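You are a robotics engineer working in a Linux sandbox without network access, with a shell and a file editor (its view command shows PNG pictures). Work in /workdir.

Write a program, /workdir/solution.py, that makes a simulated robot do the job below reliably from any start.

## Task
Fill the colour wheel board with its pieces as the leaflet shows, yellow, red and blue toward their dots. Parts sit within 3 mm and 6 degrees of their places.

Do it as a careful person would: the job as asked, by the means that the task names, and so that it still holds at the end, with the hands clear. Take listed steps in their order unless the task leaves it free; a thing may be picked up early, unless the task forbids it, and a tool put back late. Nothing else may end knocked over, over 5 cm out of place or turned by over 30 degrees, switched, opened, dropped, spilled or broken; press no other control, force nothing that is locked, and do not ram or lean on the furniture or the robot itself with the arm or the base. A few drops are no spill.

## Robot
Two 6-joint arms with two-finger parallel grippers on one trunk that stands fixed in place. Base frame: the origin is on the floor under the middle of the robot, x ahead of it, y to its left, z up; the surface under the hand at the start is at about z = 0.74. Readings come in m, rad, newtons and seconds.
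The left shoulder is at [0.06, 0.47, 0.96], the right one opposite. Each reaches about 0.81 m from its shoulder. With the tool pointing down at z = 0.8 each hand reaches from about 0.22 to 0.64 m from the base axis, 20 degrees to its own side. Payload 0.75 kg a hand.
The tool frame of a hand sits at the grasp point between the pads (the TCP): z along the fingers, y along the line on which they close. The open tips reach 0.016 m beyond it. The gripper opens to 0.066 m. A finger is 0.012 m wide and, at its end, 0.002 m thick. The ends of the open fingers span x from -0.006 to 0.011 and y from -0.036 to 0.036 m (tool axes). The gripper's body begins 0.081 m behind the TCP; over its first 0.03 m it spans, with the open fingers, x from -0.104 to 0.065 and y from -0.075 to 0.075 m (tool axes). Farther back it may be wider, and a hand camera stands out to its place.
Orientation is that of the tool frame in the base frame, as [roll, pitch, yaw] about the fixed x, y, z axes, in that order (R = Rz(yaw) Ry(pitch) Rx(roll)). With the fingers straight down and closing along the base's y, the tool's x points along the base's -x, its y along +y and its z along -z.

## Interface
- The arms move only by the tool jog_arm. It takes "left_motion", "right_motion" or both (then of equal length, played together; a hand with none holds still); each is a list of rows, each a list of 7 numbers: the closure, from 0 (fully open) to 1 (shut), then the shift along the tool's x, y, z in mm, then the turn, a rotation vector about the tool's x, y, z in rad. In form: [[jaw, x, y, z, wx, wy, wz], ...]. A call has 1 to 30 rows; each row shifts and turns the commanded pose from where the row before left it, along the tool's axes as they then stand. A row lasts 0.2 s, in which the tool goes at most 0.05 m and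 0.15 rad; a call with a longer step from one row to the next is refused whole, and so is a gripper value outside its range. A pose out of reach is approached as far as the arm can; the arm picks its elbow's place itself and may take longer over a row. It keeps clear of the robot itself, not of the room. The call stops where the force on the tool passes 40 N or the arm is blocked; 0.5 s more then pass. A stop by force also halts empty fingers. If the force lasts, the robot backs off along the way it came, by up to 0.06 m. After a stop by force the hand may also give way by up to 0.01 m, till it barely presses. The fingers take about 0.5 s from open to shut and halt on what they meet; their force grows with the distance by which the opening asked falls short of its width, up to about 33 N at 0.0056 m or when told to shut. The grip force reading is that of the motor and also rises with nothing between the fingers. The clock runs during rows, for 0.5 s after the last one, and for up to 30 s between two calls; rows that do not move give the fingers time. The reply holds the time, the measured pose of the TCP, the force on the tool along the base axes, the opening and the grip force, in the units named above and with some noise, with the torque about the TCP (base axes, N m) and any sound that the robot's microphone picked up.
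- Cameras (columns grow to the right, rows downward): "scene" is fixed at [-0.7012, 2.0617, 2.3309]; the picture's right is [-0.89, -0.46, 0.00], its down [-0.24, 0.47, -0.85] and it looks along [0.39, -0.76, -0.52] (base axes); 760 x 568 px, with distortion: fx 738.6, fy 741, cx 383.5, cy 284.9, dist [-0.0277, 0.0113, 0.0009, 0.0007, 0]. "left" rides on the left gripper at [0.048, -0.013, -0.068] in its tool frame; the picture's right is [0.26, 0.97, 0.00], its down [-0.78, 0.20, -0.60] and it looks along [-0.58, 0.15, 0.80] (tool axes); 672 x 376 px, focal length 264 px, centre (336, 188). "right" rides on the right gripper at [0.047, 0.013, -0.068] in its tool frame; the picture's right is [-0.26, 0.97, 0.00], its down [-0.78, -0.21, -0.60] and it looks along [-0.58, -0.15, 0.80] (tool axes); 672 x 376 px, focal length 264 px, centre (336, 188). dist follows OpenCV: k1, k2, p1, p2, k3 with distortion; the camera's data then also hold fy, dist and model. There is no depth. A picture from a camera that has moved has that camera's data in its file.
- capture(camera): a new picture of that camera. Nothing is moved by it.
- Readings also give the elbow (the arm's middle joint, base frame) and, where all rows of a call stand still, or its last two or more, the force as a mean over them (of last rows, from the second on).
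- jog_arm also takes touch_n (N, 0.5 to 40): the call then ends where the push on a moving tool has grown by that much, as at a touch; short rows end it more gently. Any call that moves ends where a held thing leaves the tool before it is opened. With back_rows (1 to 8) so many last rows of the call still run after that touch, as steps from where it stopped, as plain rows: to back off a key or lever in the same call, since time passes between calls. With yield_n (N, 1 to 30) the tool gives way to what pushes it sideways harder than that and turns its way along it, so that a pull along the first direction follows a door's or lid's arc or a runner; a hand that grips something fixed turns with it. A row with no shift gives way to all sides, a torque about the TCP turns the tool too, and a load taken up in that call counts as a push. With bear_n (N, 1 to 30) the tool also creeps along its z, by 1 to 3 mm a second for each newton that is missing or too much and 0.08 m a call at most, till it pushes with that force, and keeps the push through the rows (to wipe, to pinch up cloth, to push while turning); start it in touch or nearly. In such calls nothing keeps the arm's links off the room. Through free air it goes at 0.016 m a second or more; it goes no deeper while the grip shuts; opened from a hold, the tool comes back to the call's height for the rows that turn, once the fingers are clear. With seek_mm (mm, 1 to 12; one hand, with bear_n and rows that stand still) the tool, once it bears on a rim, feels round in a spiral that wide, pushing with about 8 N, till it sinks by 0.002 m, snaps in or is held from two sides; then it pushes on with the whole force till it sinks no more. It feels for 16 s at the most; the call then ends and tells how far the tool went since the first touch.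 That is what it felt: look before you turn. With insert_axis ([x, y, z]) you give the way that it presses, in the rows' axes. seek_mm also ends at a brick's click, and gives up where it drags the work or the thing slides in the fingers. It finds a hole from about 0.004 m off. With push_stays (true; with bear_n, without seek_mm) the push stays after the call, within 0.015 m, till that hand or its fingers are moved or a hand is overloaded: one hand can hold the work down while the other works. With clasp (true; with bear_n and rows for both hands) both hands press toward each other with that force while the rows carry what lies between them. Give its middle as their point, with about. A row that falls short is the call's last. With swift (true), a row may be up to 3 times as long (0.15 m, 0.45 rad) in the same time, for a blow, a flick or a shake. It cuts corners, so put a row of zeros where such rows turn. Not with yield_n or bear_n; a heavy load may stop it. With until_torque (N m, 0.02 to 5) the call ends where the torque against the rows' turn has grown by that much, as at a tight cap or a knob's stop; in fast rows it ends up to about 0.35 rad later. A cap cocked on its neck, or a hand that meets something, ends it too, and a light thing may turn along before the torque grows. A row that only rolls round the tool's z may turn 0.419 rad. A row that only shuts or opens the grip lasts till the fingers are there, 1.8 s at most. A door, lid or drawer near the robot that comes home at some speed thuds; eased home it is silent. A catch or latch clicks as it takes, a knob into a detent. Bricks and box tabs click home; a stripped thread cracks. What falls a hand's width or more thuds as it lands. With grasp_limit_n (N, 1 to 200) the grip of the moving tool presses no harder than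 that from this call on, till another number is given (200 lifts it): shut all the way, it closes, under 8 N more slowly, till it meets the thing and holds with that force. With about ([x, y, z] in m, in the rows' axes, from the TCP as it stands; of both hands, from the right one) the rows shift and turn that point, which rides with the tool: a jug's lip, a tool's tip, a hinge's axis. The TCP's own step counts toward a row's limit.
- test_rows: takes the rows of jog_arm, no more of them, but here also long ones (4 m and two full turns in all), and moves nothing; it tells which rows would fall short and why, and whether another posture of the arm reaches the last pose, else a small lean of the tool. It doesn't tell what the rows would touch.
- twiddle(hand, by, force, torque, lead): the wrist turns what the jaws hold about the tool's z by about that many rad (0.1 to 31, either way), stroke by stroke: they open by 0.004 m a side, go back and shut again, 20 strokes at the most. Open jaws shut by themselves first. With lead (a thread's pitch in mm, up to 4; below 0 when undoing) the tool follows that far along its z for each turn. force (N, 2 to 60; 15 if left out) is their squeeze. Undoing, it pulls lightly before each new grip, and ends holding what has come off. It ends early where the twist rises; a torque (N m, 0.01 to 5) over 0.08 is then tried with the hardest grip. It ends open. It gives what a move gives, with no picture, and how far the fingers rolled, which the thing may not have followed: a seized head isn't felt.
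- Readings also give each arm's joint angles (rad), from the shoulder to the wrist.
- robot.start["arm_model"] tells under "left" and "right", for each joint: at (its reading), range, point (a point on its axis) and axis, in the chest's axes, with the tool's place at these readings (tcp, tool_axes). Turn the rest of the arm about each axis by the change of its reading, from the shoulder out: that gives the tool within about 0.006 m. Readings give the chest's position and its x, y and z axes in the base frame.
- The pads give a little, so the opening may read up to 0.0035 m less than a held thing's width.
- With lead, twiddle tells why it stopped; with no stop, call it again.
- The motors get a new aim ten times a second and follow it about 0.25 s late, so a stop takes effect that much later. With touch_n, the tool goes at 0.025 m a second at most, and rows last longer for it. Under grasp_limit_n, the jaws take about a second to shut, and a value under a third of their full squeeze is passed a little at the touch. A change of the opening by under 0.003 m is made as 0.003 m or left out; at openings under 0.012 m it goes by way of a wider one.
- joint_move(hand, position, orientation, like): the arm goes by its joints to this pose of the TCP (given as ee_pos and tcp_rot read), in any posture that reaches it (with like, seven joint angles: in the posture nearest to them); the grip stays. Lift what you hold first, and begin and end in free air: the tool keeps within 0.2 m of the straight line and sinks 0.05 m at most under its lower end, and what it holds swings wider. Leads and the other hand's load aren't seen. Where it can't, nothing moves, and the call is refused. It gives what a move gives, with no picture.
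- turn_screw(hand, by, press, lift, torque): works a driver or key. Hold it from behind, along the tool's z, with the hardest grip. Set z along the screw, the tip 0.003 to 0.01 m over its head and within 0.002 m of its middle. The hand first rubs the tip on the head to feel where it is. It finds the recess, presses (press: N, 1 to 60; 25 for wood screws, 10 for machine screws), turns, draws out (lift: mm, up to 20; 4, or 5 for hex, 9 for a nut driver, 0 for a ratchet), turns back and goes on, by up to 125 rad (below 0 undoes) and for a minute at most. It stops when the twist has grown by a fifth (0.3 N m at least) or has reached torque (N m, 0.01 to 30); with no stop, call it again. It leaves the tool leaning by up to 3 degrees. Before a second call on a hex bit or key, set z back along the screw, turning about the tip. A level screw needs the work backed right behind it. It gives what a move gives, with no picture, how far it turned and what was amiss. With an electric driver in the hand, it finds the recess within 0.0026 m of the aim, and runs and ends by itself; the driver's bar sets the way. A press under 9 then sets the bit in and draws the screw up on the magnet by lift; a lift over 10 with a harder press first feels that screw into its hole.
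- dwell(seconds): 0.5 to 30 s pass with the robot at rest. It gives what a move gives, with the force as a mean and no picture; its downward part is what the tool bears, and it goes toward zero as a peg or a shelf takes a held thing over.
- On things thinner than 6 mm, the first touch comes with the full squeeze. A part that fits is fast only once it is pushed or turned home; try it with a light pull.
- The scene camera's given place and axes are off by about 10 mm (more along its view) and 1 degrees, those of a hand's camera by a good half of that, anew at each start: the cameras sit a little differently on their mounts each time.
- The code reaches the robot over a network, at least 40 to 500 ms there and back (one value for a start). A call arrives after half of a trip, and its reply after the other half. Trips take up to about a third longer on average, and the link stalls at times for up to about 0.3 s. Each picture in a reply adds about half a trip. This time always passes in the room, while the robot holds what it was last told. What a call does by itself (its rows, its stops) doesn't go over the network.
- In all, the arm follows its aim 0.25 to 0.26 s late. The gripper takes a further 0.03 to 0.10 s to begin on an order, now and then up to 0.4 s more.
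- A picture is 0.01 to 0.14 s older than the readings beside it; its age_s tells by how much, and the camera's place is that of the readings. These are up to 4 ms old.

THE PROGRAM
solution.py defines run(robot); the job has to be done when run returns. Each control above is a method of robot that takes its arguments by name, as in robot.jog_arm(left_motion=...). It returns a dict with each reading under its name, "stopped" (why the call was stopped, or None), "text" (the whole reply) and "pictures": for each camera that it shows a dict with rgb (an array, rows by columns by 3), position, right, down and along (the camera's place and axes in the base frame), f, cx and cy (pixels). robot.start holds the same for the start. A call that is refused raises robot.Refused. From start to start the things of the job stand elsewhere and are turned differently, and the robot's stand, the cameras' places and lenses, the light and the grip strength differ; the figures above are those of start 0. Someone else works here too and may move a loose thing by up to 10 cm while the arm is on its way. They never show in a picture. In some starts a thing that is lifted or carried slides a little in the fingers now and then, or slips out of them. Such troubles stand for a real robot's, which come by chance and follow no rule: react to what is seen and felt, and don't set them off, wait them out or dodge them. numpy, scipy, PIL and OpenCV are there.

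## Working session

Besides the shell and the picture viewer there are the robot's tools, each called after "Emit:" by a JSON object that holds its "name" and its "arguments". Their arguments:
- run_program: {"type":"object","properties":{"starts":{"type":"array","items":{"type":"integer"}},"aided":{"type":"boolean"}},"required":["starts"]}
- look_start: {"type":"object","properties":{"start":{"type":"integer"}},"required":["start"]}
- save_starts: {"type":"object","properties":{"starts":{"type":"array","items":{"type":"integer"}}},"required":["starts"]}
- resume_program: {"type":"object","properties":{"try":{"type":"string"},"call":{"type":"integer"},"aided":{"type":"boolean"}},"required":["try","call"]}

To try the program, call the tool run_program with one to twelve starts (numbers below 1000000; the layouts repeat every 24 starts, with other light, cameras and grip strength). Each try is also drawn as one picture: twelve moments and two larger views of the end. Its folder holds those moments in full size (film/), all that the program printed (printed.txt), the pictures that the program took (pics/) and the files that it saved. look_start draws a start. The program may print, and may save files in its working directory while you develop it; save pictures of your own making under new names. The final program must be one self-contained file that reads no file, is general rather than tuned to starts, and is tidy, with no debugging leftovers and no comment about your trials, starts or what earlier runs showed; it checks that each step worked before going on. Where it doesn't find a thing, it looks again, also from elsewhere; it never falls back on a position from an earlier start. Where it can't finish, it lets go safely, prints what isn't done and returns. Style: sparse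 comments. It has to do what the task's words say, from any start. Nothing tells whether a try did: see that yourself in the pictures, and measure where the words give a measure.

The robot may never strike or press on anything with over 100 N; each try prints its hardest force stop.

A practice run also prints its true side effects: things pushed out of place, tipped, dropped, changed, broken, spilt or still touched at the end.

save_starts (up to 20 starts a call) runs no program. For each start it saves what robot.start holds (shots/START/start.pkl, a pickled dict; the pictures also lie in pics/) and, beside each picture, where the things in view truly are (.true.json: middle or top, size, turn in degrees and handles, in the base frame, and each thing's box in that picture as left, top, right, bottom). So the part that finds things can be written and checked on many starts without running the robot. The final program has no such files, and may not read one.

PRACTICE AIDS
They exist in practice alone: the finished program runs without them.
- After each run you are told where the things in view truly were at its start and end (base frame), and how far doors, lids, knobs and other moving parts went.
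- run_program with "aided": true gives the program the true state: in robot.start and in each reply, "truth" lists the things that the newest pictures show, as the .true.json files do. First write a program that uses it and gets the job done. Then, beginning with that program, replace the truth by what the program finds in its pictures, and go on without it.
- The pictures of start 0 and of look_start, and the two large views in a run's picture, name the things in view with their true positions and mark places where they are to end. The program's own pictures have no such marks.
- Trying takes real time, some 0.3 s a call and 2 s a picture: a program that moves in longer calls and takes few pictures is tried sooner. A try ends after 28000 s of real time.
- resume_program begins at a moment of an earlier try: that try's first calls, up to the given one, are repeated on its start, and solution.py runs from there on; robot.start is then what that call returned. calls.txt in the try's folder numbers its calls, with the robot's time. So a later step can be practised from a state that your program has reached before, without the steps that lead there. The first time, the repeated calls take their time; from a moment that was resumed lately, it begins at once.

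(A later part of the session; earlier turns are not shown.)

```bash
cd /workdir && cat src/c_arm.py src/d_scene.py
```

```text
# ---------------------------------------------------------------- arms

UPPER_ARM, FOREARM, HAND = np.array([.06, 0, .3]), .3, .2
HAND_DOWN = np.diag([-1., 1, -1])
JOINT_RANGE = np.array([(-2.5, -1.3, .55, -2.6, .3, -2.92), (2.5, 1.14, 2.9, 2.6, 2.08, 2.92)])
JOINT_RESERVE = np.array([.05, .075, .15, .05, .1, .05])
AIM_RANGE = np.array([(-3.03, -1.79, .27, -3.03, .05, -3.03), (3.03, 1.215, 3.08, 3.03, 2.19, 3.03)])
OPENING = 66 * MM
# A joint sags under the arm's weight and sticks short of its aim; SPRING is its stiffness in N m per rad.
SAG, STICK, LOAD_STICK = np.array([(0, 50, 25, 35, 35, 0), (2.5, 8, 7, 2.3, 3.5, 3), (0, 24, 0, 0, 0, 0)]) * 1e-3
SPRING = np.array([43, 265, 227, 10, 37, 10])
# How far an arm may differ from its model: joint zeros, sag, turn and shift of the camera, place of the shoulder.
DOUBT = np.array([.03] * 6 + [1e-4, .03, .03, .05, .05, 1e-4] + [.0004] * 3 + [.008] * 3 + [.002] * 3 + [.002] * 3)
SUBSETS = np.array(list(itertools.product((0, 1), repeat=6)))


def chain(q):
    """Tool pose from the shoulder, and the tool's speed and spin for each joint."""
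    q = np.moveaxis(q, -1, 0)
    rots = list(itertools.accumulate((about(axis, a) for axis, a in zip((2, 1, 1, 2, 1, 2), q)), np.matmul))
    hand = HAND * rots[5][..., 2]
    fore = hand + FOREARM * rots[2][..., 2]
    whole = fore + rots[1] @ UPPER_ARM
    axes = np.stack([rot[..., axis] for rot, axis in zip(rots, (2, 1, 1, 2, 1, 2))], -2)
    return frame(rots[5], whole), np.cross(axes, np.stack([whole, whole, fore, hand, hand, hand], -2)), axes


def unchain(t):
    x, y, z = np.moveaxis(t[..., :3, 3] - HAND * t[..., :3, 2], -1, 0)
    upper, skew = norm(UPPER_ARM), np.arctan2(UPPER_ARM[0], UPPER_ARM[2])
    bend = np.arccos(np.clip((x * x + y * y + z * z - upper ** 2 - FOREARM ** 2) / (2 * upper * FOREARM), -1, 1))
    waist = np.arctan2(y, x)
    rise = np.arctan2(np.hypot(x, y), z) - np.arctan2(FOREARM * np.sin(bend), upper + FOREARM * np.cos(bend))
    m = about(1, -rise - bend) @ about(2, -waist) @ t[..., :3, :3]
    return np.stack([waist, rise - skew, bend + skew, np.arctan2(m[..., 1, 2], m[..., 0, 2]),
                     np.arccos(np.clip(m[..., 2, 2], -1, 1)), np.arctan2(m[..., 2, 1], -m[..., 2, 0])], -1)


def room_of(q):
    return np.minimum(q - JOINT_RANGE[0], JOINT_RANGE[1] - q)


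def lever(q):
    return chain(q)[1][..., 2]


def stick(q):
    return STICK + LOAD_STICK * abs(lever(q))


def aim_for(q, heading):
    """The aim at which the joints come to rest at q when they get there with this heading."""
    return q + SAG * lever(q) + heading * stick(q)


def rows_needed(poses, stride, swing):
    steps = untwist(inv(poses[:-1]) @ poses[1:])
    return np.maximum(norm(steps[:, :3], axis=1) / stride, norm(steps[:, 3:], axis=1) / swing)


class Setback(Exception):
    """A step did not work; the job looks again and goes on from what it sees."""


class Arm:
    """One arm: q is what its motors read, aim what they are told, tool(q) where the hand truly is."""

    def __init__(self, robot, hand):
        self.robot, self.hand = robot, hand
        model, chest = robot.start['arm_model'][hand], np.array(robot.start['chest position'])
        self.shoulder = chest + model['point'][1]
        self.seat, self.white = nominal_mount(hand), np.ones(3, np.float32)
        self.assume(np.zeros(len(DOUBT)))
        self.read(robot.start)
        self.bias, self.opening = np.zeros(6), OPENING
        self.rest()

    def assume(self, errors):
        self.errors, self.offset, self.flex = errors, errors[:6], errors[6:12]
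        self.mount = frame(pos=FINGERTIP) @ twist(errors[12:18]) @ frame(pos=-FINGERTIP) @ self.seat
        self.base = frame(pos=self.shoulder) @ twist(errors[18:])

    def read(self, reply):
        rot = Rotation.from_euler('xyz', reply[self.hand + '_tcp_rot']).as_matrix()
        self.q = unchain(frame(rot, reply[self.hand + '_ee_pos'] - self.shoulder))
        self.width, self.angles = reply[self.hand + '_grip_width'], reply[self.hand + '_joint angles']

    def tool(self, q=None):
        q = self.q if q is None else q
        return self.base @ chain(q + self.offset + self.flex * lever(q))[0]

    def joints(self, tool):
        q = unchain(inv(self.base) @ tool) - self.offset
        return q - self.flex * lever(q - self.flex * lever(q))

    def look(self):
        return View(self.robot.capture(camera=self.hand)['pictures'][self.hand], self)

    def rest(self):
        """Aim the motors afresh at where the arm is, as rows only shift the aim."""
        self.aim, self.heading = aim_for(self.q, 0), np.zeros(6)
        pose = chain(self.aim)[0]
        try:
            self.read(self.robot.joint_move(hand=self.hand, position=(self.shoulder + pose[:3, 3]).tolist(), like=self.angles,
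                                            orientation=Rotation.from_matrix(pose[:3, :3]).as_euler('xyz').tolist()))
        except self.robot.Refused:
            self.aim = self.q.copy()

    def play(self, aims, opening=None):
        """Send these aims, one to a row, or to several where one would be too long."""
        self.opening = self.opening if opening is None else opening
        aims = np.vstack([self.aim, aims])
        aims = np.clip(aims, *AIM_RANGE)
        aims[0] = self.aim
        while (parts := np.int32(rows_needed(chain(aims)[0], .049, .147)) + 1).max() > 1:
            aims = np.vstack([aims[0]] + [np.linspace(a, b, n + 1)[1:] for a, b, n in zip(aims, aims[1:], parts)])
        poses = chain(aims)[0]
        rows = untwist(inv(poses[:-1]) @ poses[1:]) * (1e3, 1e3, 1e3, 1, 1, 1)
        rows = np.c_[np.full(len(rows), 1 - self.opening / OPENING), rows]
        for chunk in np.array_split(np.arange(len(rows)), (len(rows) + 29) // 30):
            try:
                reply = self.robot.jog_arm(**{self.hand + '_motion': rows[chunk].tolist()})
            except self.robot.Refused as why:
                raise Setback(f'a move was refused: {why}')
            self.read(reply)
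            self.aim = aims[chunk[-1] + 1]
            if reply['stopped']:
                self.rest()
                raise Setback(f'the {self.hand} arm was {reply["stopped"]}')

    def slack(self):
        """What the aim has beyond sag and friction."""
        return self.aim - aim_for(self.q, self.heading)

    def lead(self, path, slack):
        """Aims that lead the joints along this path of readings."""
        at, aims = self.q, []
        for goal in path:
            moved = ((goal - at) * self.heading > 1e-9) | (abs(goal - at) > .002)
            self.heading, at = np.where(moved, np.sign(goal - at), self.heading), np.where(moved, goal, at)
            aims.append(aim_for(at, self.heading) + slack)
        return aims

    def follow(self, legs, opening=None):
        """Go along legs of (tool poses, longest row in m), slowing down at the end."""
        path, at = [], self.q
        for poses, stride in legs:
            leg = np.vstack([at, self.joints(poses)])
            length = np.r_[0, np.cumsum(rows_needed(chain(leg)[0], stride, min(.135, 8 * stride)) + 1e-6)]
            marks = np.linspace(0, length[-1], int(length[-1]) + 2)[1:]
            path += list(np.transpose([np.interp(marks, length, joint) for joint in leg.T]))
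            at = path[-1]
        if len(path) > 1:
            path[-1:] = [path[-1] + share * (path[-2] - path[-1]) for share in (.3, .08, 0)]
        self.play(self.lead(path + [at], self.bias), opening)
        self.bias += .1 * np.clip(self.slack() - self.bias, -.01, .01)

    def ease(self, goal):
        """Go to a pose close by, keeping whatever the aim pushes with."""
        path = self.joints(self.line(goal))
        self.play(self.lead(path[[1, 3, 5, 7, 7]], self.slack()))

    def line(self, goal, start=None):
        start = self.tool() if start is None else start
        return start @ twist(np.linspace(0, 1, 9)[1:, None] * untwist(inv(start) @ goal))

    def miss(self, goal):
        """How far the fingertips are from the goal, along and about the base's axes."""
        tool = self.tool()
        return np.r_[(apply(goal, FINGERTIP[None]) - apply(tool, FINGERTIP[None]))[0], untwist(goal @ inv(tool))[3:]]

    def slope(self):
        _, speed, spin = chain(self.q + self.offset)
        return np.c_[speed + np.cross(spin, self.tool()[:3, :3] @ FINGERTIP), spin].T

    def creep(self, miss, tolerance, force=np.zeros(3), rows=2):
        """A short move by those joints that do it most surely, ending with this extra force on the fingertips."""
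        if norm(miss[:3]) > 35 * MM or norm(miss[3:]) > 20 * DEG:
            raise Setback('the hand is not where it should be')
        slope, miss = self.slope() / tolerance[:, None], miss / tolerance
        slopes = slope * SUBSETS[:, None]
        steps = np.linalg.solve(slopes.mT @ slopes + np.eye(6) / .05 ** 2, slopes.mT @ miss[:, None])[..., 0]
        scatter = SUBSETS * (.001 + .15 * stick(self.q) * abs(np.sign(steps) - self.heading))
        cost = ((steps @ slope.T - miss) ** 2).sum(1) + (scatter ** 2 @ slope.T ** 2).sum(1)
        cost += (np.minimum(room_of(self.q + steps) - np.minimum(room_of(self.q), -JOINT_RESERVE), 0) ** 2).sum(1) / .002 ** 2
        step = steps[cost.argmin()] / max(1, abs(steps[cost.argmin()]).max() / .25)
        heading = np.where(step != 0, np.sign(step), self.heading)
        start = self.aim + .85 * (heading - self.heading) * stick(self.q)
        end = start + step + force @ self.slope()[:3] / SPRING
        self.heading = heading
        self.play(np.vstack([np.linspace(start, end, rows + 1)[1:], end]))

    def settle(self, goal, tolerance, tries=6):
        for _ in range(tries):
            miss = self.miss(goal)
            if (abs(miss) < tolerance).all():
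                return
            self.creep(miss, tolerance)

    def relax(self):
        """Take back whatever the aim pushes with."""
        self.heading = np.clip((self.aim - self.bias - aim_for(self.q, 0)) / stick(self.q), -.5, .5)
        self.play(np.linspace(self.aim, aim_for(self.q, self.heading) + self.bias, 3)[1:])

    def grip(self, opening):
        self.play([self.aim], opening)


# ---------------------------------------------------------------- the scene

class Thing:
    """The board or a piece at one place, with the fits that show it there."""

    def __init__(self, kind, pose, fits=()):
        self.kind, self.pose, self.fits = kind, pose, list(fits)


def level(fit, height):
    """The fit's pose, moved along the line of sight to this height and laid flat."""
    eye, pose = fit.view.pose[:3, 3], fit.world
    return flat(eye + (pose[:3, 3] - eye) * (height - eye[2]) / (pose[2, 3] - eye[2]), yaw_of(pose))


def weights_of(fit, kind):
    spread = np.linalg.inv(fit.information / 2 + np.diag([400] * 3 + [10] * 3))
    sight = inv(fit.pose)[:3, 3] * (.002 if kind == 'board' else .015)
    spread += np.diag(np.square([.4 * MM] * 3 + [.2 * DEG if kind == 'board' else DEG] * 3))
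    spread[:3, :3] += np.outer(sight, sight)
    return np.linalg.cholesky(np.linalg.inv(spread)).T


def calibrate(arms, things):
    """Adjust the arms' errors and the things' places till all pictures agree."""
    things = [thing for thing in things if thing.fits]
    owner, fits = zip(*[(k, fit) for k, thing in enumerate(things) for fit in thing.fits])
    owner = np.array(owner)
    weights = np.array([weights_of(fit, things[k].kind) for k, fit in zip(owner, fits)])
    unseen = inv(np.array([fit.pose for fit in fits]))
    readings, side = np.array([fit.view.q for fit in fits]), np.array([arms.index(fit.view.arm) for fit in fits])
    heights = [thing.pose[2, 3] for thing in things]
    count = len(arms) * len(DOUBT)

    def misses(x):
        cameras = np.zeros_like(unseen)
        for k, (arm, errors) in enumerate(zip(arms, x[:count].reshape(len(arms), -1))):
            arm.assume(errors * DOUBT)
            cameras[side == k] = arm.tool(readings[side == k]) @ arm.mount
        places = x[count:].reshape(-1, 3)
        poses = flat(np.c_[places[:, :2], heights], places[:, 2])
        for thing, pose in zip(things, poses):
            thing.pose = pose
        return (weights @ untwist(unseen @ inv(cameras) @ poses[owner])[..., None])[..., 0]

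    x = np.concatenate([arm.errors / DOUBT for arm in arms] + [(*t.pose[:2, 3], yaw_of(t.pose)) for t in things])
    prior = np.r_[np.ones(count), np.zeros(len(x) - count)]
    for rounds in range(4):
        miss = misses(x)
        slope = np.stack([(misses(x + 1e-6 * e) - miss) / 1e-6 for e in np.eye(len(x))], -1)
        size = norm(miss, axis=1)
        trust = 1 / (1 + (size / max(4, 2 * np.median(size))) ** 2)
        x -= np.linalg.solve(np.einsum('n,nij,nik->jk', trust, slope, slope, optimize=True) + np.diag(prior + 1e-3),
                             np.einsum('n,nij,ni->j', trust, slope, miss) + prior * x)
        if abs(misses(x) - miss).max() < .5:
            break


def rough_board(views):
    """Middle of the wood-coloured disc in these pictures."""
    xs, ys = .5 + span(.35, .004), span(.4, .004)
    cells = lift(grid(xs, ys), TABLE_Z + BOARD_H).reshape(len(xs), len(ys), 3)
    radius = np.hypot(*np.mgrid[-40:41, -40:41]) * .004
    disc = np.float32(radius < RIM_R - .004) - (abs(radius - RIM_R - .02) < .014)
    score = 0
    for view in views:
        uv = view.project(inv(view.pose), cells)
        known, warm, rgb = (view.sample(image, uv) for image in (view.free(), view.warm, view.im))
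        red, green = rgb[..., 0], rgb[..., 1]
        wood = (warm > .1) & (warm < .6) & (green > .65 * red) & (green < 1.03 * red) & (red > 100)
        score = score + cv2.filter2D(np.float32((2. * wood - 1) * known), -1, disc, borderType=cv2.BORDER_CONSTANT)
    return cells.reshape(-1, 3)[score.argmax()]


def dots_turn(fits):
    """Turn of the board's frame, in sixths, that brings the yellow, red and blue dots to their places."""
    score = np.zeros(6)
    for fit in fits:
        view, free = fit.view, fit.view.free()
        for k, colour in itertools.product(range(6), ('yellow', 'red', 'blue')):
            middle = DOT_R * circle(60 * DEG * k + yaw_of(seat((colour, 'kite'))))
            uv = view.project(fit.pose, lift(middle + grid(*[span(2 * MM, MM)] * 2)))
            chroma = chroma_of(view.sample(view.im, uv)) * view.sample(free, uv)
            score[k] += (np.clip(abs(chroma) - .3, 0, 1) * (hue_gap(np.angle(chroma) / DEG, HUE[colour]) < 14)).mean()
    return score.argmax() if score.max() > 0 else None


def hue_gap(a, b):
    return abs(wrap((a - b) * DEG)) / DEG


def gather(sightings):
    """The pieces that these sightings show, each with its paint, its hue and the weight of its evidence."""
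    groups, pieces = [], []
    for sighting in sorted(sightings, key=lambda s: -s.weight):
        pose = level(sighting.fit, PIECE_Z)
        for first, members in groups:
            if apart(first, pose) < .022:
                members.append(sighting)
                break
        else:
            groups.append((pose, [sighting]))
    for _, members in groups:
        kind = max(OUTLINE, key=lambda k: sum(s.weight for s in members if s.kind == k))
        members = [s for s in members if s.kind == kind and s.weight > .03]
        if sum(s.weight for s in members) > .25:
            pose = level(members[0].fit, PIECE_Z)
            piece = Thing(kind, pose, [s.fit for s in members if s.weight > .25
                                       and abs(wrap(yaw_of(s.fit.world) - yaw_of(pose))) < 15 * DEG])
            piece.hue = np.angle(sum(s.weight * abs(s.paint) ** 2 * np.exp(1j * s.hue * DEG) for s in members)) / DEG
            piece.paint, piece.weight = members[0].paint, sum(s.weight for s in members)
            pieces.append(piece)
    return pieces


def name_pieces(pieces, hues, wanted=None):
    """Give the names of these hues to the pieces whose shapes and hues suit them best."""
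    names = list(hues)
    cost = [[(hue_gap(p.hue, hues[name]) / 6) ** 2 + 99 * (p.kind != name[1]) - 4 * min(p.weight, 1.5) for p in pieces]
            + [12 if name == wanted else 4] * len(names) for name in names]
    return {names[i]: pieces[j] for i, j in zip(*linear_sum_assignment(cost)) if j < len(pieces)} if names else {}


class Relief:
    """Heights of what stands on the table, widened by a margin."""
    CELL, CORNER = 3 * MM, np.array([-.3, -1.2])

    def __init__(self, board, pieces, leaflet):
        self.heights = np.full((500, 800), TABLE_Z, np.float32)
        self.fill(board, BOARD_HULL)
        for piece in sorted(pieces, key=lambda p: p.pose[2, 3]):
            self.fill(piece.pose, lift(OUTLINE[piece.kind]))
        for piece in pieces:
            self.fill(piece.pose, KNOB_HULL)
        self.heights = cv2.dilate(self.heights, cv2.getStructuringElement(cv2.MORPH_ELLIPSE, (5, 5)))
        self.leaflet = leaflet

    def fill(self, pose, hull):
        points = apply(pose, hull)
        cells = cv2.convexHull(np.int32((points[:, :2] - self.CORNER)[:, ::-1] / self.CELL * 8))
        cv2.fillConvexPoly(self.heights, cells, float(points[:, 2].max()), cv2.LINE_8, 3)

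    def under(self, points):
        cells = np.clip(np.int32((points[..., :2] - self.CORNER) / self.CELL + .5), 0, np.subtract(self.heights.shape, 1))
        return self.heights[cells[..., 0], cells[..., 1]]

    def clearance(self, points):
        return np.minimum(points[..., 2] - self.under(points), self.leaflet.distance(points) - .008).min(-1)


class Leaflet:
    """The leaflet leans back over its base; its frame lies in the middle of its foot line, x toward the back."""
    LEAN, WIDTH, LENGTH = 30 * DEG, .42, .305
    RISE, FACE = np.array([np.sin(LEAN), 0, np.cos(LEAN)]), np.array([-np.cos(LEAN), 0, np.sin(LEAN)])

    def __init__(self, pose, margin=0.):
        self.pose, self.half, self.top = pose, self.WIDTH / 2 + margin, self.LENGTH * self.RISE
        self.hull = np.array([(x, y, z) for x, z in ((0, 0), self.top[::2], (self.top[0], 0)) for y in (-self.half, self.half)])

    def distance(self, points):
        points = apply(inv(self.pose), points)
        return np.max([points @ self.FACE, points[..., 2] - self.top[2], abs(points[..., 1]) - self.half], 0)

    def found_in(self, views):
        """The leaflet placed by its eight printed wheels, searched near this guess."""
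        moves = grid(span(.025, .005), span(.1, .004), span(4 * DEG, 2 * DEG))
        poses = self.pose @ flat(lift(moves[:, :2]), moves[:, 2])
        wheels = grid((np.arange(4) - 1.5) * .1011, [.065, .194])[:, None]
        rings = [(wheels + r * circle(np.arange(12) * 30 * DEG)).reshape(-1, 2) @ [(0, 1, 0), self.RISE] for r in (.039, .049)]
        score, count = 0, 100
        for view in views:
            if inv(inv(view.pose) @ self.pose)[:3, 3] @ self.FACE > .12:
                colour = cv2.GaussianBlur(np.float32(np.clip(abs(chroma_of(view.im)) / .2, 0, 1)), (0, 0), 1.2)
                inner, outer = (view.project(inv(view.pose) @ poses, ring) for ring in rings)
                known = view.sample(view.free(), inner)
                score += (known * (view.sample(colour, inner) - view.sample(colour, outer))).sum(1)
                count += known.sum(1)
        return Leaflet(poses[np.argmax(score / count)]) if np.max(score / count) > .15 else self
```

```bash
cd /workdir && cat src/e_plan.py; sed -n 1,290p src/f_job.py
```

```text
# ---------------------------------------------------------------- planning

PINCH = np.array([2.3, 0, 11.5]) * MM
READY = 28 * MM
CARRY_Z = TABLE_Z + 75 * MM
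SIGHT = np.array([-.28, 0, .96])
HAND_POINTS = np.array(
    [(x, s * y, z) for s in (-1, 1) for x, y, z in (
        (-4, 16, 12), (8, 16, 12), (-10, 24, -5), (12, 24, -5), (-16, 32, -22), (15, 32, -22), (-22, 40, -38), (19, 40, -38),
        (29, 40, -48), (28, 18, -45), (-30, 40, -60), (-15, 75, -81), (15, 75, -81), (-15, 55, -81), (15, 55, -81),
        (-20, 75, -110), (20, 75, -110), (56, 12, -62), (56, 35, -62), (66, 12, -78), (66, 35, -78), (70, 35, -110),
        (-95, 8, -85), (-95, 26, -85), (-70, 26, -82), (-45, 26, -81), (-104, 26, -110), (-104, 8, -110),
        (-70, 40, -150), (50, 40, -150), (-40, 45, -210), (40, 45, -210))]) * MM
YAWS = np.arange(36) * 10 * DEG
TILTS = np.array([0, -10, 10, -18, 18, -25, 25, -31, 31, -36, 36, -40, 40, -43, -46, -49]) * DEG
TURNS = about(2, YAWS)[:, None] @ about(1, TILTS) @ HAND_DOWN
# Tool poses in a piece's frame that pinch its knob; the more the hand leans, the higher it takes it.
GRASPS = frame(TURNS, np.multiply.outer(3 + 5 * abs(np.sin(TILTS)) + 5 * np.cos(TILTS), UP) * MM) @ frame(pos=-PINCH)
LOOK_BACK = shift(-.015, 0, -.045)
# A piece goes in toe first: tipped, short of its place, and deep enough to be led there by the pocket's walls.
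TOE = {kind: np.array([pick(OUTLINE[kind][:, 0]), 0, -THICK]) for kind, pick in (('segment', min), ('kite', max), ('triangle', max))}


def tipped(kind, angle, short=0., height=0.):
    way = np.sign(TOE[kind][0])
    return frame(about(1, way * angle), TOE[kind] + (-way * short, 0, height)) @ frame(pos=-TOE[kind])


ENTRY = {kind: tipped(kind, 10 * DEG, short * MM, 2.3 * MM) for kind, short in (('segment', 6), ('kite', 3.5), ('triangle', 4))}
# At the edge of an arm's reach it is let go while its heel is still a little above the floor.
LANDINGS = {kind: np.array([tipped(kind, angle * DEG) for angle in (0, 3, 6)]) for kind in OUTLINE}


def grown(kind, margin):
    """Points over a piece and this margin around it."""
    points = grid(span(.07, .007), span(.07, .007))
    return lift(points[depth_in(kind, points) > -margin])


def raised(pose, height):
    return shift(0, 0, height) @ pose


def at_carry_height(pose):
    return raised(pose, max(CARRY_Z - pose[2, 3], .02))


def strain(arm, tools, relief, leeway=1):
    """Cost of tool poses: near 0 where they are easy, over 20 where tight, over 100 where out of reach or blocked."""
    room, gap = room_of(arm.joints(tools)), relief.clearance(apply(tools, HAND_POINTS))
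    cost = (np.clip(1 - room / (.1, .15, .45, .9, .35, .25), 0, 3) ** 2).sum(-1) + 2 * np.clip(1 - gap / .015, 0, 1) ** 2
    excess = np.maximum(-(room / JOINT_RESERVE).min(-1), (.002 - gap) / .005)
    return cost + np.where(excess > 0, 20 + 10 * excess, 0) + 100 * (excess > leeway)


def grasp_costs(arm, pose, relief):
    """Cost of each grasp on a piece at this pose, with the way to it and from it."""
    tools = pose @ GRASPS
    stages = (tools, tools @ LOOK_BACK, at_carry_height(pose) @ GRASPS)
    return np.max([strain(arm, stage, relief) for stage in stages], 0) + .5 * (TILTS / (25 * DEG)) ** 2


def landing_costs(arm, pocket, kind, grasps, relief):
    return np.array([strain(arm, pocket @ landing @ grasps, relief) + 3 * k for k, landing in enumerate(LANDINGS[kind])])


def put_costs(arm, pocket, kind, relief):
    """Cost of each grasp for putting a piece into this pocket."""
    entry = pocket @ ENTRY[kind]
    stages = [strain(arm, tools, relief) for tools in (at_carry_height(entry) @ GRASPS, entry @ GRASPS, pocket @ GRASPS @ LOOK_BACK)]
    return np.max(stages + [landing_costs(arm, pocket, kind, GRASPS, relief).min(0)], 0) + (TILTS / (25 * DEG)) ** 2


def stance(arm, tool):
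    x, y, _ = tool[:3, 3] - HAND * tool[:3, 2] - arm.shoulder
    yaw, tilt, side = Rotation.from_matrix(tool[:3, :3] @ HAND_DOWN).as_euler('ZYX')
    return np.array([np.arctan2(y, x), np.hypot(x, y), tool[2, 3], wrap(yaw - np.arctan2(y, x)), tilt, side])


def stance_tool(arm, stances):
    bearing, radius, z, yaw, tilt, side = np.moveaxis(stances, -1, 0)
    rot = about(2, bearing + yaw) @ about(1, tilt) @ about(0, side) @ HAND_DOWN
    xy = arm.shoulder[:2] + radius[..., None] * circle(bearing) + HAND * rot[..., :2, 2]
    return frame(rot, np.concatenate([xy, z[..., None]], -1))


def route(arm, start, goal, relief, load=np.zeros((0, 3))):
    """Tool poses from start to goal, as low and level as the joints and the obstacles allow."""
    a, b = stance(arm, start), stance(arm, goal)
    s = np.linspace(0, 1, 41)[:, None]
    bump = np.sin(np.pi / 2 * np.clip(4 * np.minimum(s, 1 - s), 0, 1))
    detours = grid([0, -.04, .04, -.09, .09, -.16, .16], [0, .03, .08, .16], [0, 1])
    stances = np.tile(a + s * (b - a), (len(detours), 1, 1))
    stances[..., 1:3] += bump * detours[:, None, :2]
    stances[..., 4] *= 1 - bump[:, 0] * detours[:, 2:]
    tools = stance_tool(arm, stances)
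    q = arm.joints(tools)
    room = room_of(q).min(-1)
    gap = relief.clearance(apply(tools, np.vstack([HAND_POINTS, load])))
    beyond = np.clip(np.minimum(room[:, [0, -1]].min(1), 0) - room.min(1), 0, None)
    close = np.clip(np.minimum(gap[:, [0, -1]].min(1)[:, None] + .015 * bump[:, 0], .02) - gap, 0, None).max(1)
    cost = (abs(detours) @ (3, 8, .8 if len(load) else .1) + .1 * abs(np.diff(q, axis=1)).sum((1, 2))
            + 60 * beyond + 200 * close)
    best = cost.argmin()
    if beyond[best] > .1 or gap[best].min() < min(gap[best, [0, -1]].min(), 0) - .003:
        raise Setback(f'no free way for the {arm.hand} arm')
    return tools[best, 1:]


def vantage(arm, target, distance, yaw, relief):
    """Tool pose from which the camera sees the target above the fingers, from about that far and that side."""
    tools = frame(TURNS, target - TURNS @ (arm.mount[:3, 3] + distance * SIGHT))
    cost = (strain(arm, tools, relief) + 3 * wrap(YAWS - yaw)[:, None] ** 2 + 4 * (TILTS - .1) ** 2
            + np.clip(1 - relief.clearance(apply(tools, HAND_POINTS)) / .05, 0, 1) * 5)
    best = np.unravel_index(cost.argmin(), cost.shape)
    return tools[best], cost[best]


# ---------------------------------------------------------------- the job

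COARSE = np.array([1.5 * MM] * 3 + [1.5 * DEG] * 3)
FINE = np.array([.5 * MM] * 2 + [MM] + [DEG] * 2 + [.4 * DEG])
HOVER = np.array([MM] * 2 + [2.5 * MM] + [1.5 * DEG] * 2 + [.6 * DEG])
RESTING = np.array([.7 * MM] * 2 + [1.2 * MM] + [2 * DEG] * 2 + [.8 * DEG])
SWEEP = ((.3, .3, 0), (.48, .3, 0), (.66, .3, 0), (.48, .14, -90), (.48, .32, -90), (.48, .5, -90))
TRIES = 8


class Job:
    """A piece is loose (its pose known), lost, in a hand or placed (its pose in the board's frame known)."""

    def __init__(self, robot):
        self.arms = [Arm(robot, 'left'), Arm(robot, 'right')]
        self.views = [View(robot.start['pictures'][arm.hand], arm) for arm in self.arms]
        self.busy = set(self.arms)
        self.board = self.leaflet = self.ground = None
        self.loose, self.placed, self.last_seen, self.strays, self.landmarks = {}, {}, {}, [], []
        self.hues = {name: HUE[name[0]] for name in ORDER}
        self.paints = {name: .7 * np.exp(1j * hue * DEG) for name, hue in self.hues.items()}
        self.name = self.holder = self.held = None
        self.failures, self.doubtful, self.inspected = Counter(), False, False

    # Moving about

    def standing(self):
        return {**self.loose, **{name: Thing(p.kind, self.board.pose @ p.pose) for name, p in self.placed.items()}}

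    def relief(self, without=None):
        return Relief(self.board.pose, [p for name, p in self.standing().items() if name != without] + self.strays, self.leaflet)

    def travel(self, arm, goal, opening=None):
        """Go up, across and down to the goal, with the other arm out of the way."""
        for other in self.busy - {arm}:
            self.park(other)
        self.busy.add(arm)
        self.move(arm, goal, opening)

    def move(self, arm, goal, opening=None):
        start = arm.tool()
        load = apply(self.held, body_hull(self.name[1])) if arm is self.holder else np.zeros((0, 3))
        low = CARRY_Z + (.015 if len(load) else 0)
        above = [raised(pose, max(low - pose[2, 3], 0)) for pose in (start, goal)]
        legs = [(arm.line(above[0]), .02)] if above[0][2, 3] > start[2, 3] + .004 else []
        legs.append((route(arm, *above, self.relief(), load), .035))
        if above[1][2, 3] > goal[2, 3]:
            legs.append((arm.line(goal, above[1]), .015))
        arm.follow(legs, opening)

    def park(self, arm):
        self.move(arm, frame(HAND_DOWN, arm.shoulder + (.3, .06 * np.sign(arm.shoulder[1]), .04)))
        self.busy.discard(arm)

    def look_at(self, target, distance, yaw, arm=None):
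        relief = self.relief()
        options = {a: vantage(a, target, distance, yaw * DEG, relief) for a in ([arm] if arm else self.arms)}
        arm = min(options, key=lambda a: options[a][1] - (a in self.busy))
        if options[arm][1] > 100:
            return None
        self.travel(arm, options[arm][0], None if self.holder else OPENING)
        return arm.look()

    # Finding things

    def clear_mask(self, view):
        mask = view.free()
        if view.arm is self.holder:
            view.cover_piece(mask, inv(view.arm.mount) @ self.held, self.name[1], 4)
        return mask

    def pieces_in(self, view, middle=(.5, 0), half=(.33, .7)):
        mask, seen = view.free(), inv(view.pose)
        view.cover(mask, seen @ self.board.pose, BOARD_HULL)
        view.cover(mask, seen @ self.leaflet.pose, self.leaflet.hull)
        for piece in self.placed.values():
            view.cover_piece(mask, seen @ self.board.pose @ piece.pose, piece.kind)
        return find_pieces(view, mask, PIECE_Z, middle, half)

    def survey(self):
        """Find the board, the leaflet and the pieces, and learn from them where the hands truly are."""
        self.board = Thing('board', flat(rough_board(self.views), 0))
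        self.leaflet = Leaflet(flat(self.board.pose[:3, 3] + (.115, -.015, -BOARD_H), 0), .07)
        self.landmarks, close, wide = [self.board], [], self.views[:2]
        for arm in sorted(self.arms, key=lambda a: abs(a.tool()[1, 3])):
            side, change = np.sign(arm.shoulder[1]), 15 * self.failures[None]
            for distance, yaw in ((.26, 0), (.22, -90), (.3, 50)):
                close.append(self.look_at(self.board.pose[:3, 3], distance, (yaw + change) * side, arm))
            for x, y, yaw in SWEEP:
                wide.append(self.look_at(np.array([x, y * side, TABLE_Z]), .42, yaw * side, arm))
            arm.seat = inv(fit_fingers([v for v in close + wide if v and v.arm is arm]).pose @ frame(pos=-FINGERTIP))
            arm.assume(arm.errors)
        self.views = [view for view in wide + close if view]
        self.find_board([view for view in close + wide if view])
        self.leaflet = Leaflet(flat(self.board.pose[:3, 3] + (.14, -.015, -BOARD_H), 0), .06).found_in(self.views)
        pieces = gather([s for view in self.views for s in self.pieces_in(view)])
        self.loose = name_pieces(pieces, self.hues)
        self.strays = [piece for piece in pieces if piece not in self.loose.values() and piece.weight > .6]
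        for name, piece in self.loose.items():
            self.hues[name], self.paints[name] = piece.hue, piece.paint
        self.landmarks += self.loose.values()
        calibrate(self.arms, self.landmarks)
        ground = [apply(p.pose, lift(OUTLINE[p.kind])) for p in self.loose.values()] + [apply(self.board.pose, BOARD_HULL)]
        self.ground = cv2.convexHull(np.float32(np.vstack(ground)[:, :2]))
        note('survey', None, len(self.loose), len(self.strays), len(self.board.fits), self.board.pose[:2, 3] * 1e3, yaw_of(self.board.pose) / DEG)  #DEV

    def find_board(self, views):
        board = self.board
        for view in views:
            known = sum(fit.view.arm is view.arm for fit in board.fits)
            reach = (.02, .02, .009) if known > 1 else (.045, .045, .021)
            turns = [0] if board.fits else np.arange(-20, 40, 10) * DEG
            guess = inv(view.pose) @ board.pose
            fits = [search_board(view, guess @ flat((0, 0, 0), a), view.free(), reach) for a in turns if norm(guess[:3, 3]) < .5]
            best = max(filter(None, fits), key=lambda f: f.support, default=None)
            if best and best.score > .55 and best.support > 120:
                board.pose = board.pose if board.fits else level(best, BOARD_Z)
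                board.fits.append(best)
                calibrate(self.arms, self.landmarks)
        sixths = dots_turn(board.fits)
        if sixths is None:
            raise Setback('the board and its dots were not found')
        spin = flat((0, 0, 0), 60 * DEG * sixths)
        board.pose = board.pose @ spin
        for fit in board.fits if sixths else []:
            fit.pose, both = fit.pose @ spin, np.kron(np.eye(2), spin[:3, :3])
            fit.information = both.T @ fit.information @ both

    def board_in(self, view, guess=None):
        """The board in a picture, if it can be made out."""
        mask, start = self.clear_mask(view), inv(view.pose) @ (self.board.pose if guess is None else guess)
        for piece in self.loose.values():
            view.cover_piece(mask, inv(view.pose) @ piece.pose, piece.kind)
        model, sigma = board_model(view, start, mask, self.placed), [3 * MM] * 2 + [MM] + [.2 * DEG] * 2 + [DEG]
        fit = Fit(view, start, model, sigma, (8, 6, 4, 3, 2, 2))
        if fit.score < .45:
            fits = [Fit(view, start @ frame(pos=5 * MM * way), model, sigma, (6, 4, 3, 2, 2), start) for way in RING[::4]]
            fit = max([fit] + fits, key=lambda f: f.support)
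        note('board', fit, fit.support, untwist(inv(start) @ fit.pose) * DEVS)  #DEV
        return fit if fit.score > .33 and fit.support > 20 else None

    def lose(self, name, where):
        self.loose.pop(name, None)
        self.last_seen[name] = lift(where[:2], PIECE_Z)

    def settle_at(self, name, fit):
        """Note where a piece lies that may be tilted, or on the board."""
        pose = fit.world
        on_table = lean_of(pose) < 5 * DEG and pose[2, 3] < PIECE_Z + 5 * MM
        self.loose[name] = Thing(name[1], level(fit, PIECE_Z) if on_table else pose)

    def recount(self, view, wanted):
        """Take note of the pieces that a picture shows in new places on the table."""
        pieces, hues = gather(self.pieces_in(view)), {n: h for n, h in self.hues.items() if n not in self.placed}
        for name, known in self.loose.items():
            for piece in pieces:
                if apart(piece.pose, known.pose) < .012 and piece.kind == known.kind and hue_gap(piece.hue, hues[name]) < 20:
                    pieces.remove(piece)
                    del hues[name]
                    break
        for name, piece in name_pieces(pieces, hues, wanted).items():
            if hue_gap(piece.hue, hues[name]) < (7 if name in self.loose else 20):
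                self.loose[name] = piece
                self.strays = [stray for stray in self.strays if apart(stray.pose, piece.pose) > .015]
                note('recount', None, name, piece.pose[:2, 3] * 1e3, piece.weight)  #DEV

    def search(self, view, name):
        """Look for a piece's paint wherever no other piece accounts for it."""
        mask, camera, paint = view.free(), view.pose, self.paints[name]
        view.cover(mask, inv(camera) @ self.leaflet.pose, self.leaflet.hull)
        for other, piece in self.standing().items():
            if likeness(self.paints[other], paint) > .3:
                view.cover_piece(mask, inv(camera) @ piece.pose, piece.kind, 1)
        painted = cv2.morphologyEx(np.uint8(paint_map(view, paint, mask) > .5), cv2.MORPH_OPEN, np.ones((4, 4)))
        _, _, stats, middles = cv2.connectedComponentsWithStats(painted)
        found = []
        for area, uv in sorted(zip(stats[1:, 4], middles[1:]), key=lambda blob: -blob[0])[:4]:
            ray = camera[:3, :3] @ np.r_[(uv - view.centre) / view.f, 1]
            low, high = ((z - camera[2, 3]) / min(ray[2], -.1) for z in (PIECE_Z + 4 * MM, BOARD_Z + 12 * MM))
            depth = high if norm((camera[:3, 3] + high * ray - self.board.pose[:3, 3])[:2]) < RIM_R else low
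            if 3e-4 < area * (depth / view.f) ** 2 < 7e-3 and depth < .4:
                guesses = inv(camera) @ flat(camera[:3, 3] + depth * ray, YAWS)
                found.append(search_piece(view, name[1], paint, mask, guesses, np.diag([5 * MM] * 2 + [7 * MM] + [14 * DEG] * 2 + [6 * DEG])))
                note('search', found[-1].fit, found[-1].score, found[-1].hue, found[-1].fit.world[:3, 3] * 1e3, lean_of(found[-1].fit.world) / DEG)  #DEV
        best = max((s for s in found if s.shown > .5 and hue_gap(s.hue, self.hues[name]) < 18), key=lambda s: s.score, default=None)
        if best and best.score > .4:
            self.settle_at(name, best.fit)

    def find(self, name):
        """Look for a lost piece where it was last, on the board, and then all over the table."""
        board, change = self.board.pose[:3, 3], 25 * self.failures[name]
        last = self.last_seen.get(name, board)
        stops = [(last, .22, 0), (last, .32, 80), (last, .32, -80), (board, .26, 0), (board, .26, -90), (board, .26, 90)]
        stops += [(np.array([x, y * side, TABLE_Z]), .32, yaw * side) for side in (-1, 1) for x, y, yaw in SWEEP]
        for target, distance, yaw in stops:
            view = self.look_at(target, distance, yaw + change % 50)
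            if view:
                self.recount(view, name)
            if view and name not in self.loose:
                self.search(view, name)
            if name in self.loose:
                return
        self.failures[name] += 2
        raise Setback('it was not found')

    # Planning

    def free_spots(self, kind, relief, step=.03):
        """Places among the pieces where one more has room, each with the turns at which it has."""
        rim = apply(flat((0, 0, 0), YAWS), grown(kind, 6 * MM))
        for spot in lift(grid(.45 + span(.24, step), span(.39, step)), PIECE_Z):
            if cv2.pointPolygonTest(self.ground, tuple(spot[:2]), True) > .008:
                free = np.flatnonzero(relief.clearance(spot + rim) > .004)
                if len(free) and min(norm((spot - arm.shoulder)[:2]) for arm in self.arms) < .62:
                    yield spot, free

    def relays(self, kind, relief, puts, step):
        """For each grasp, the least cost of getting the piece home, and where to lay it down first."""
        goals, costs = [None], [np.full(puts.shape, np.inf)]
        for spot, free in self.free_spots(kind, relief, step):
            here = np.float32([grasp_costs(arm, frame(pos=spot), relief) for arm in self.arms])
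            goals += [flat(spot, YAWS[k]) for k in free]
            costs += [np.roll(here, -k, 1) for k in free]
        costs, onward = np.float32(costs), np.float32(puts)
        for _ in range(3):
            through = costs + (costs + onward).min((1, 2, 3), keepdims=True) + 2
            through[0] = puts
            onward = through.min(0)
        return onward, np.array(goals + [None], object)[through.argmin(0)]

    def plan(self, name, fussy):
        """Arm, grasp and goal for a piece's next move: its pocket (None), or a free spot on the way there."""
        relief, pose, pocket = self.relief(name), self.loose[name].pose, self.board.pose @ seat(name)
        # After a setback another grasp is preferred.
        whim = min(self.failures[name], 2) * np.random.default_rng(self.failures[name]).random((2, len(YAWS), 1))
        picks = np.array([grasp_costs(arm, pose, relief) for arm in self.arms]) + whim
        puts = np.array([put_costs(arm, pocket, name[1], relief) for arm in self.arms])
        onward, goals = puts, np.full(puts.shape, None)
        for step, bearable in ((.03, puts.min() + (3 if fussy else 15)), (.015, puts.min() + 15)):
            if (picks + onward).min() > bearable:
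                onward, goals = self.relays(name[1], relief, puts, step)
        best = np.unravel_index((picks + onward).argmin(), picks.shape)
        note('plan', None, name, self.arms[best[0]].hand, np.array([(picks + onward).min(), TILTS[best[2]] / DEG, best[1] * 10]), goals[best] is not None)  #DEV
        if picks[best] + onward[best] > 100:
            self.lose(name, pose[:3, 3])
            raise Setback('no grasp is in reach')
        return self.arms[best[0]], GRASPS[best[1:]], goals[best]

    # Handling

    def sight(self, view, name):
        """A loose piece in a close picture: as it was known to lie, or shifted on the table, or any way."""
        piece, kind, mask = self.loose[name], name[1], view.free()
        start, others = inv(view.pose) @ piece.pose, [p for n, p in self.standing().items() if n != name]

        def merit(sighting):
            alone = all(apart(sighting.fit.world, other.pose) > .012 or abs(sighting.fit.world - other.pose)[2, 3] > .005 for other in others)
            return sighting.score * (alone and sighting.kind == kind and sighting.shown > .4 and hue_gap(sighting.hue, self.hues[name]) < 20)

        tilt = DEG + lean_of(piece.pose) / 2
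        seen = [Sighting(kind, fit_piece(view, kind, start, mask, [4 * MM] * 3 + [tilt, tilt, 5 * DEG], (12, 8, 5, 3, 2, 1.5)), mask)]
        if piece.pose[2, 3] == PIECE_Z and merit(seen[0]) < .7:
            seen += self.pieces_in(view, piece.pose[:2, 3], (.03, .03))
        best = max(seen, key=merit)
        if merit(best) < .7:
            free = search_piece(view, kind, self.paints[name], mask, start, np.diag([5 * MM] * 3 + [8 * DEG] * 3))
            best = free if merit(free) > merit(best) + .2 else best
        note('pick', best.fit, len(seen), best in seen, merit(best), best.hue - self.hues[name], untwist(inv(piece.pose) @ best.fit.world) * DEVS)  #DEV
        if merit(best) < .33:
            self.lose(name, piece.pose[:3, 3])
            raise Setback('it is not where it was')
        return best

    def pick(self, name, arm, grasp):
        """Look at a piece closely, take it by its knob and lift it."""
        piece = self.loose[name]
        self.travel(arm, piece.pose @ grasp @ LOOK_BACK, READY)
        sighting = self.sight(arm.look(), name)
        self.settle_at(name, sighting.fit)
        change = untwist(inv(piece.pose) @ self.loose[name].pose)
        if norm(change[:3]) > 12 * MM or norm(change[3:]) > 15 * DEG:
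            raise Setback('it does not lie as it did')
        if sighting.score > .5 and piece in self.landmarks and norm(change[:3]) < 6 * MM:
            piece.fits.append(sighting.fit)
        calibrate(self.arms, self.landmarks)
        self.settle_at(name, sighting.fit)
        self.paints[name], pose = sighting.paint, self.loose[name].pose
        arm.follow([(arm.line(raised(pose @ grasp, 2.5 * MM)), .012)])
```

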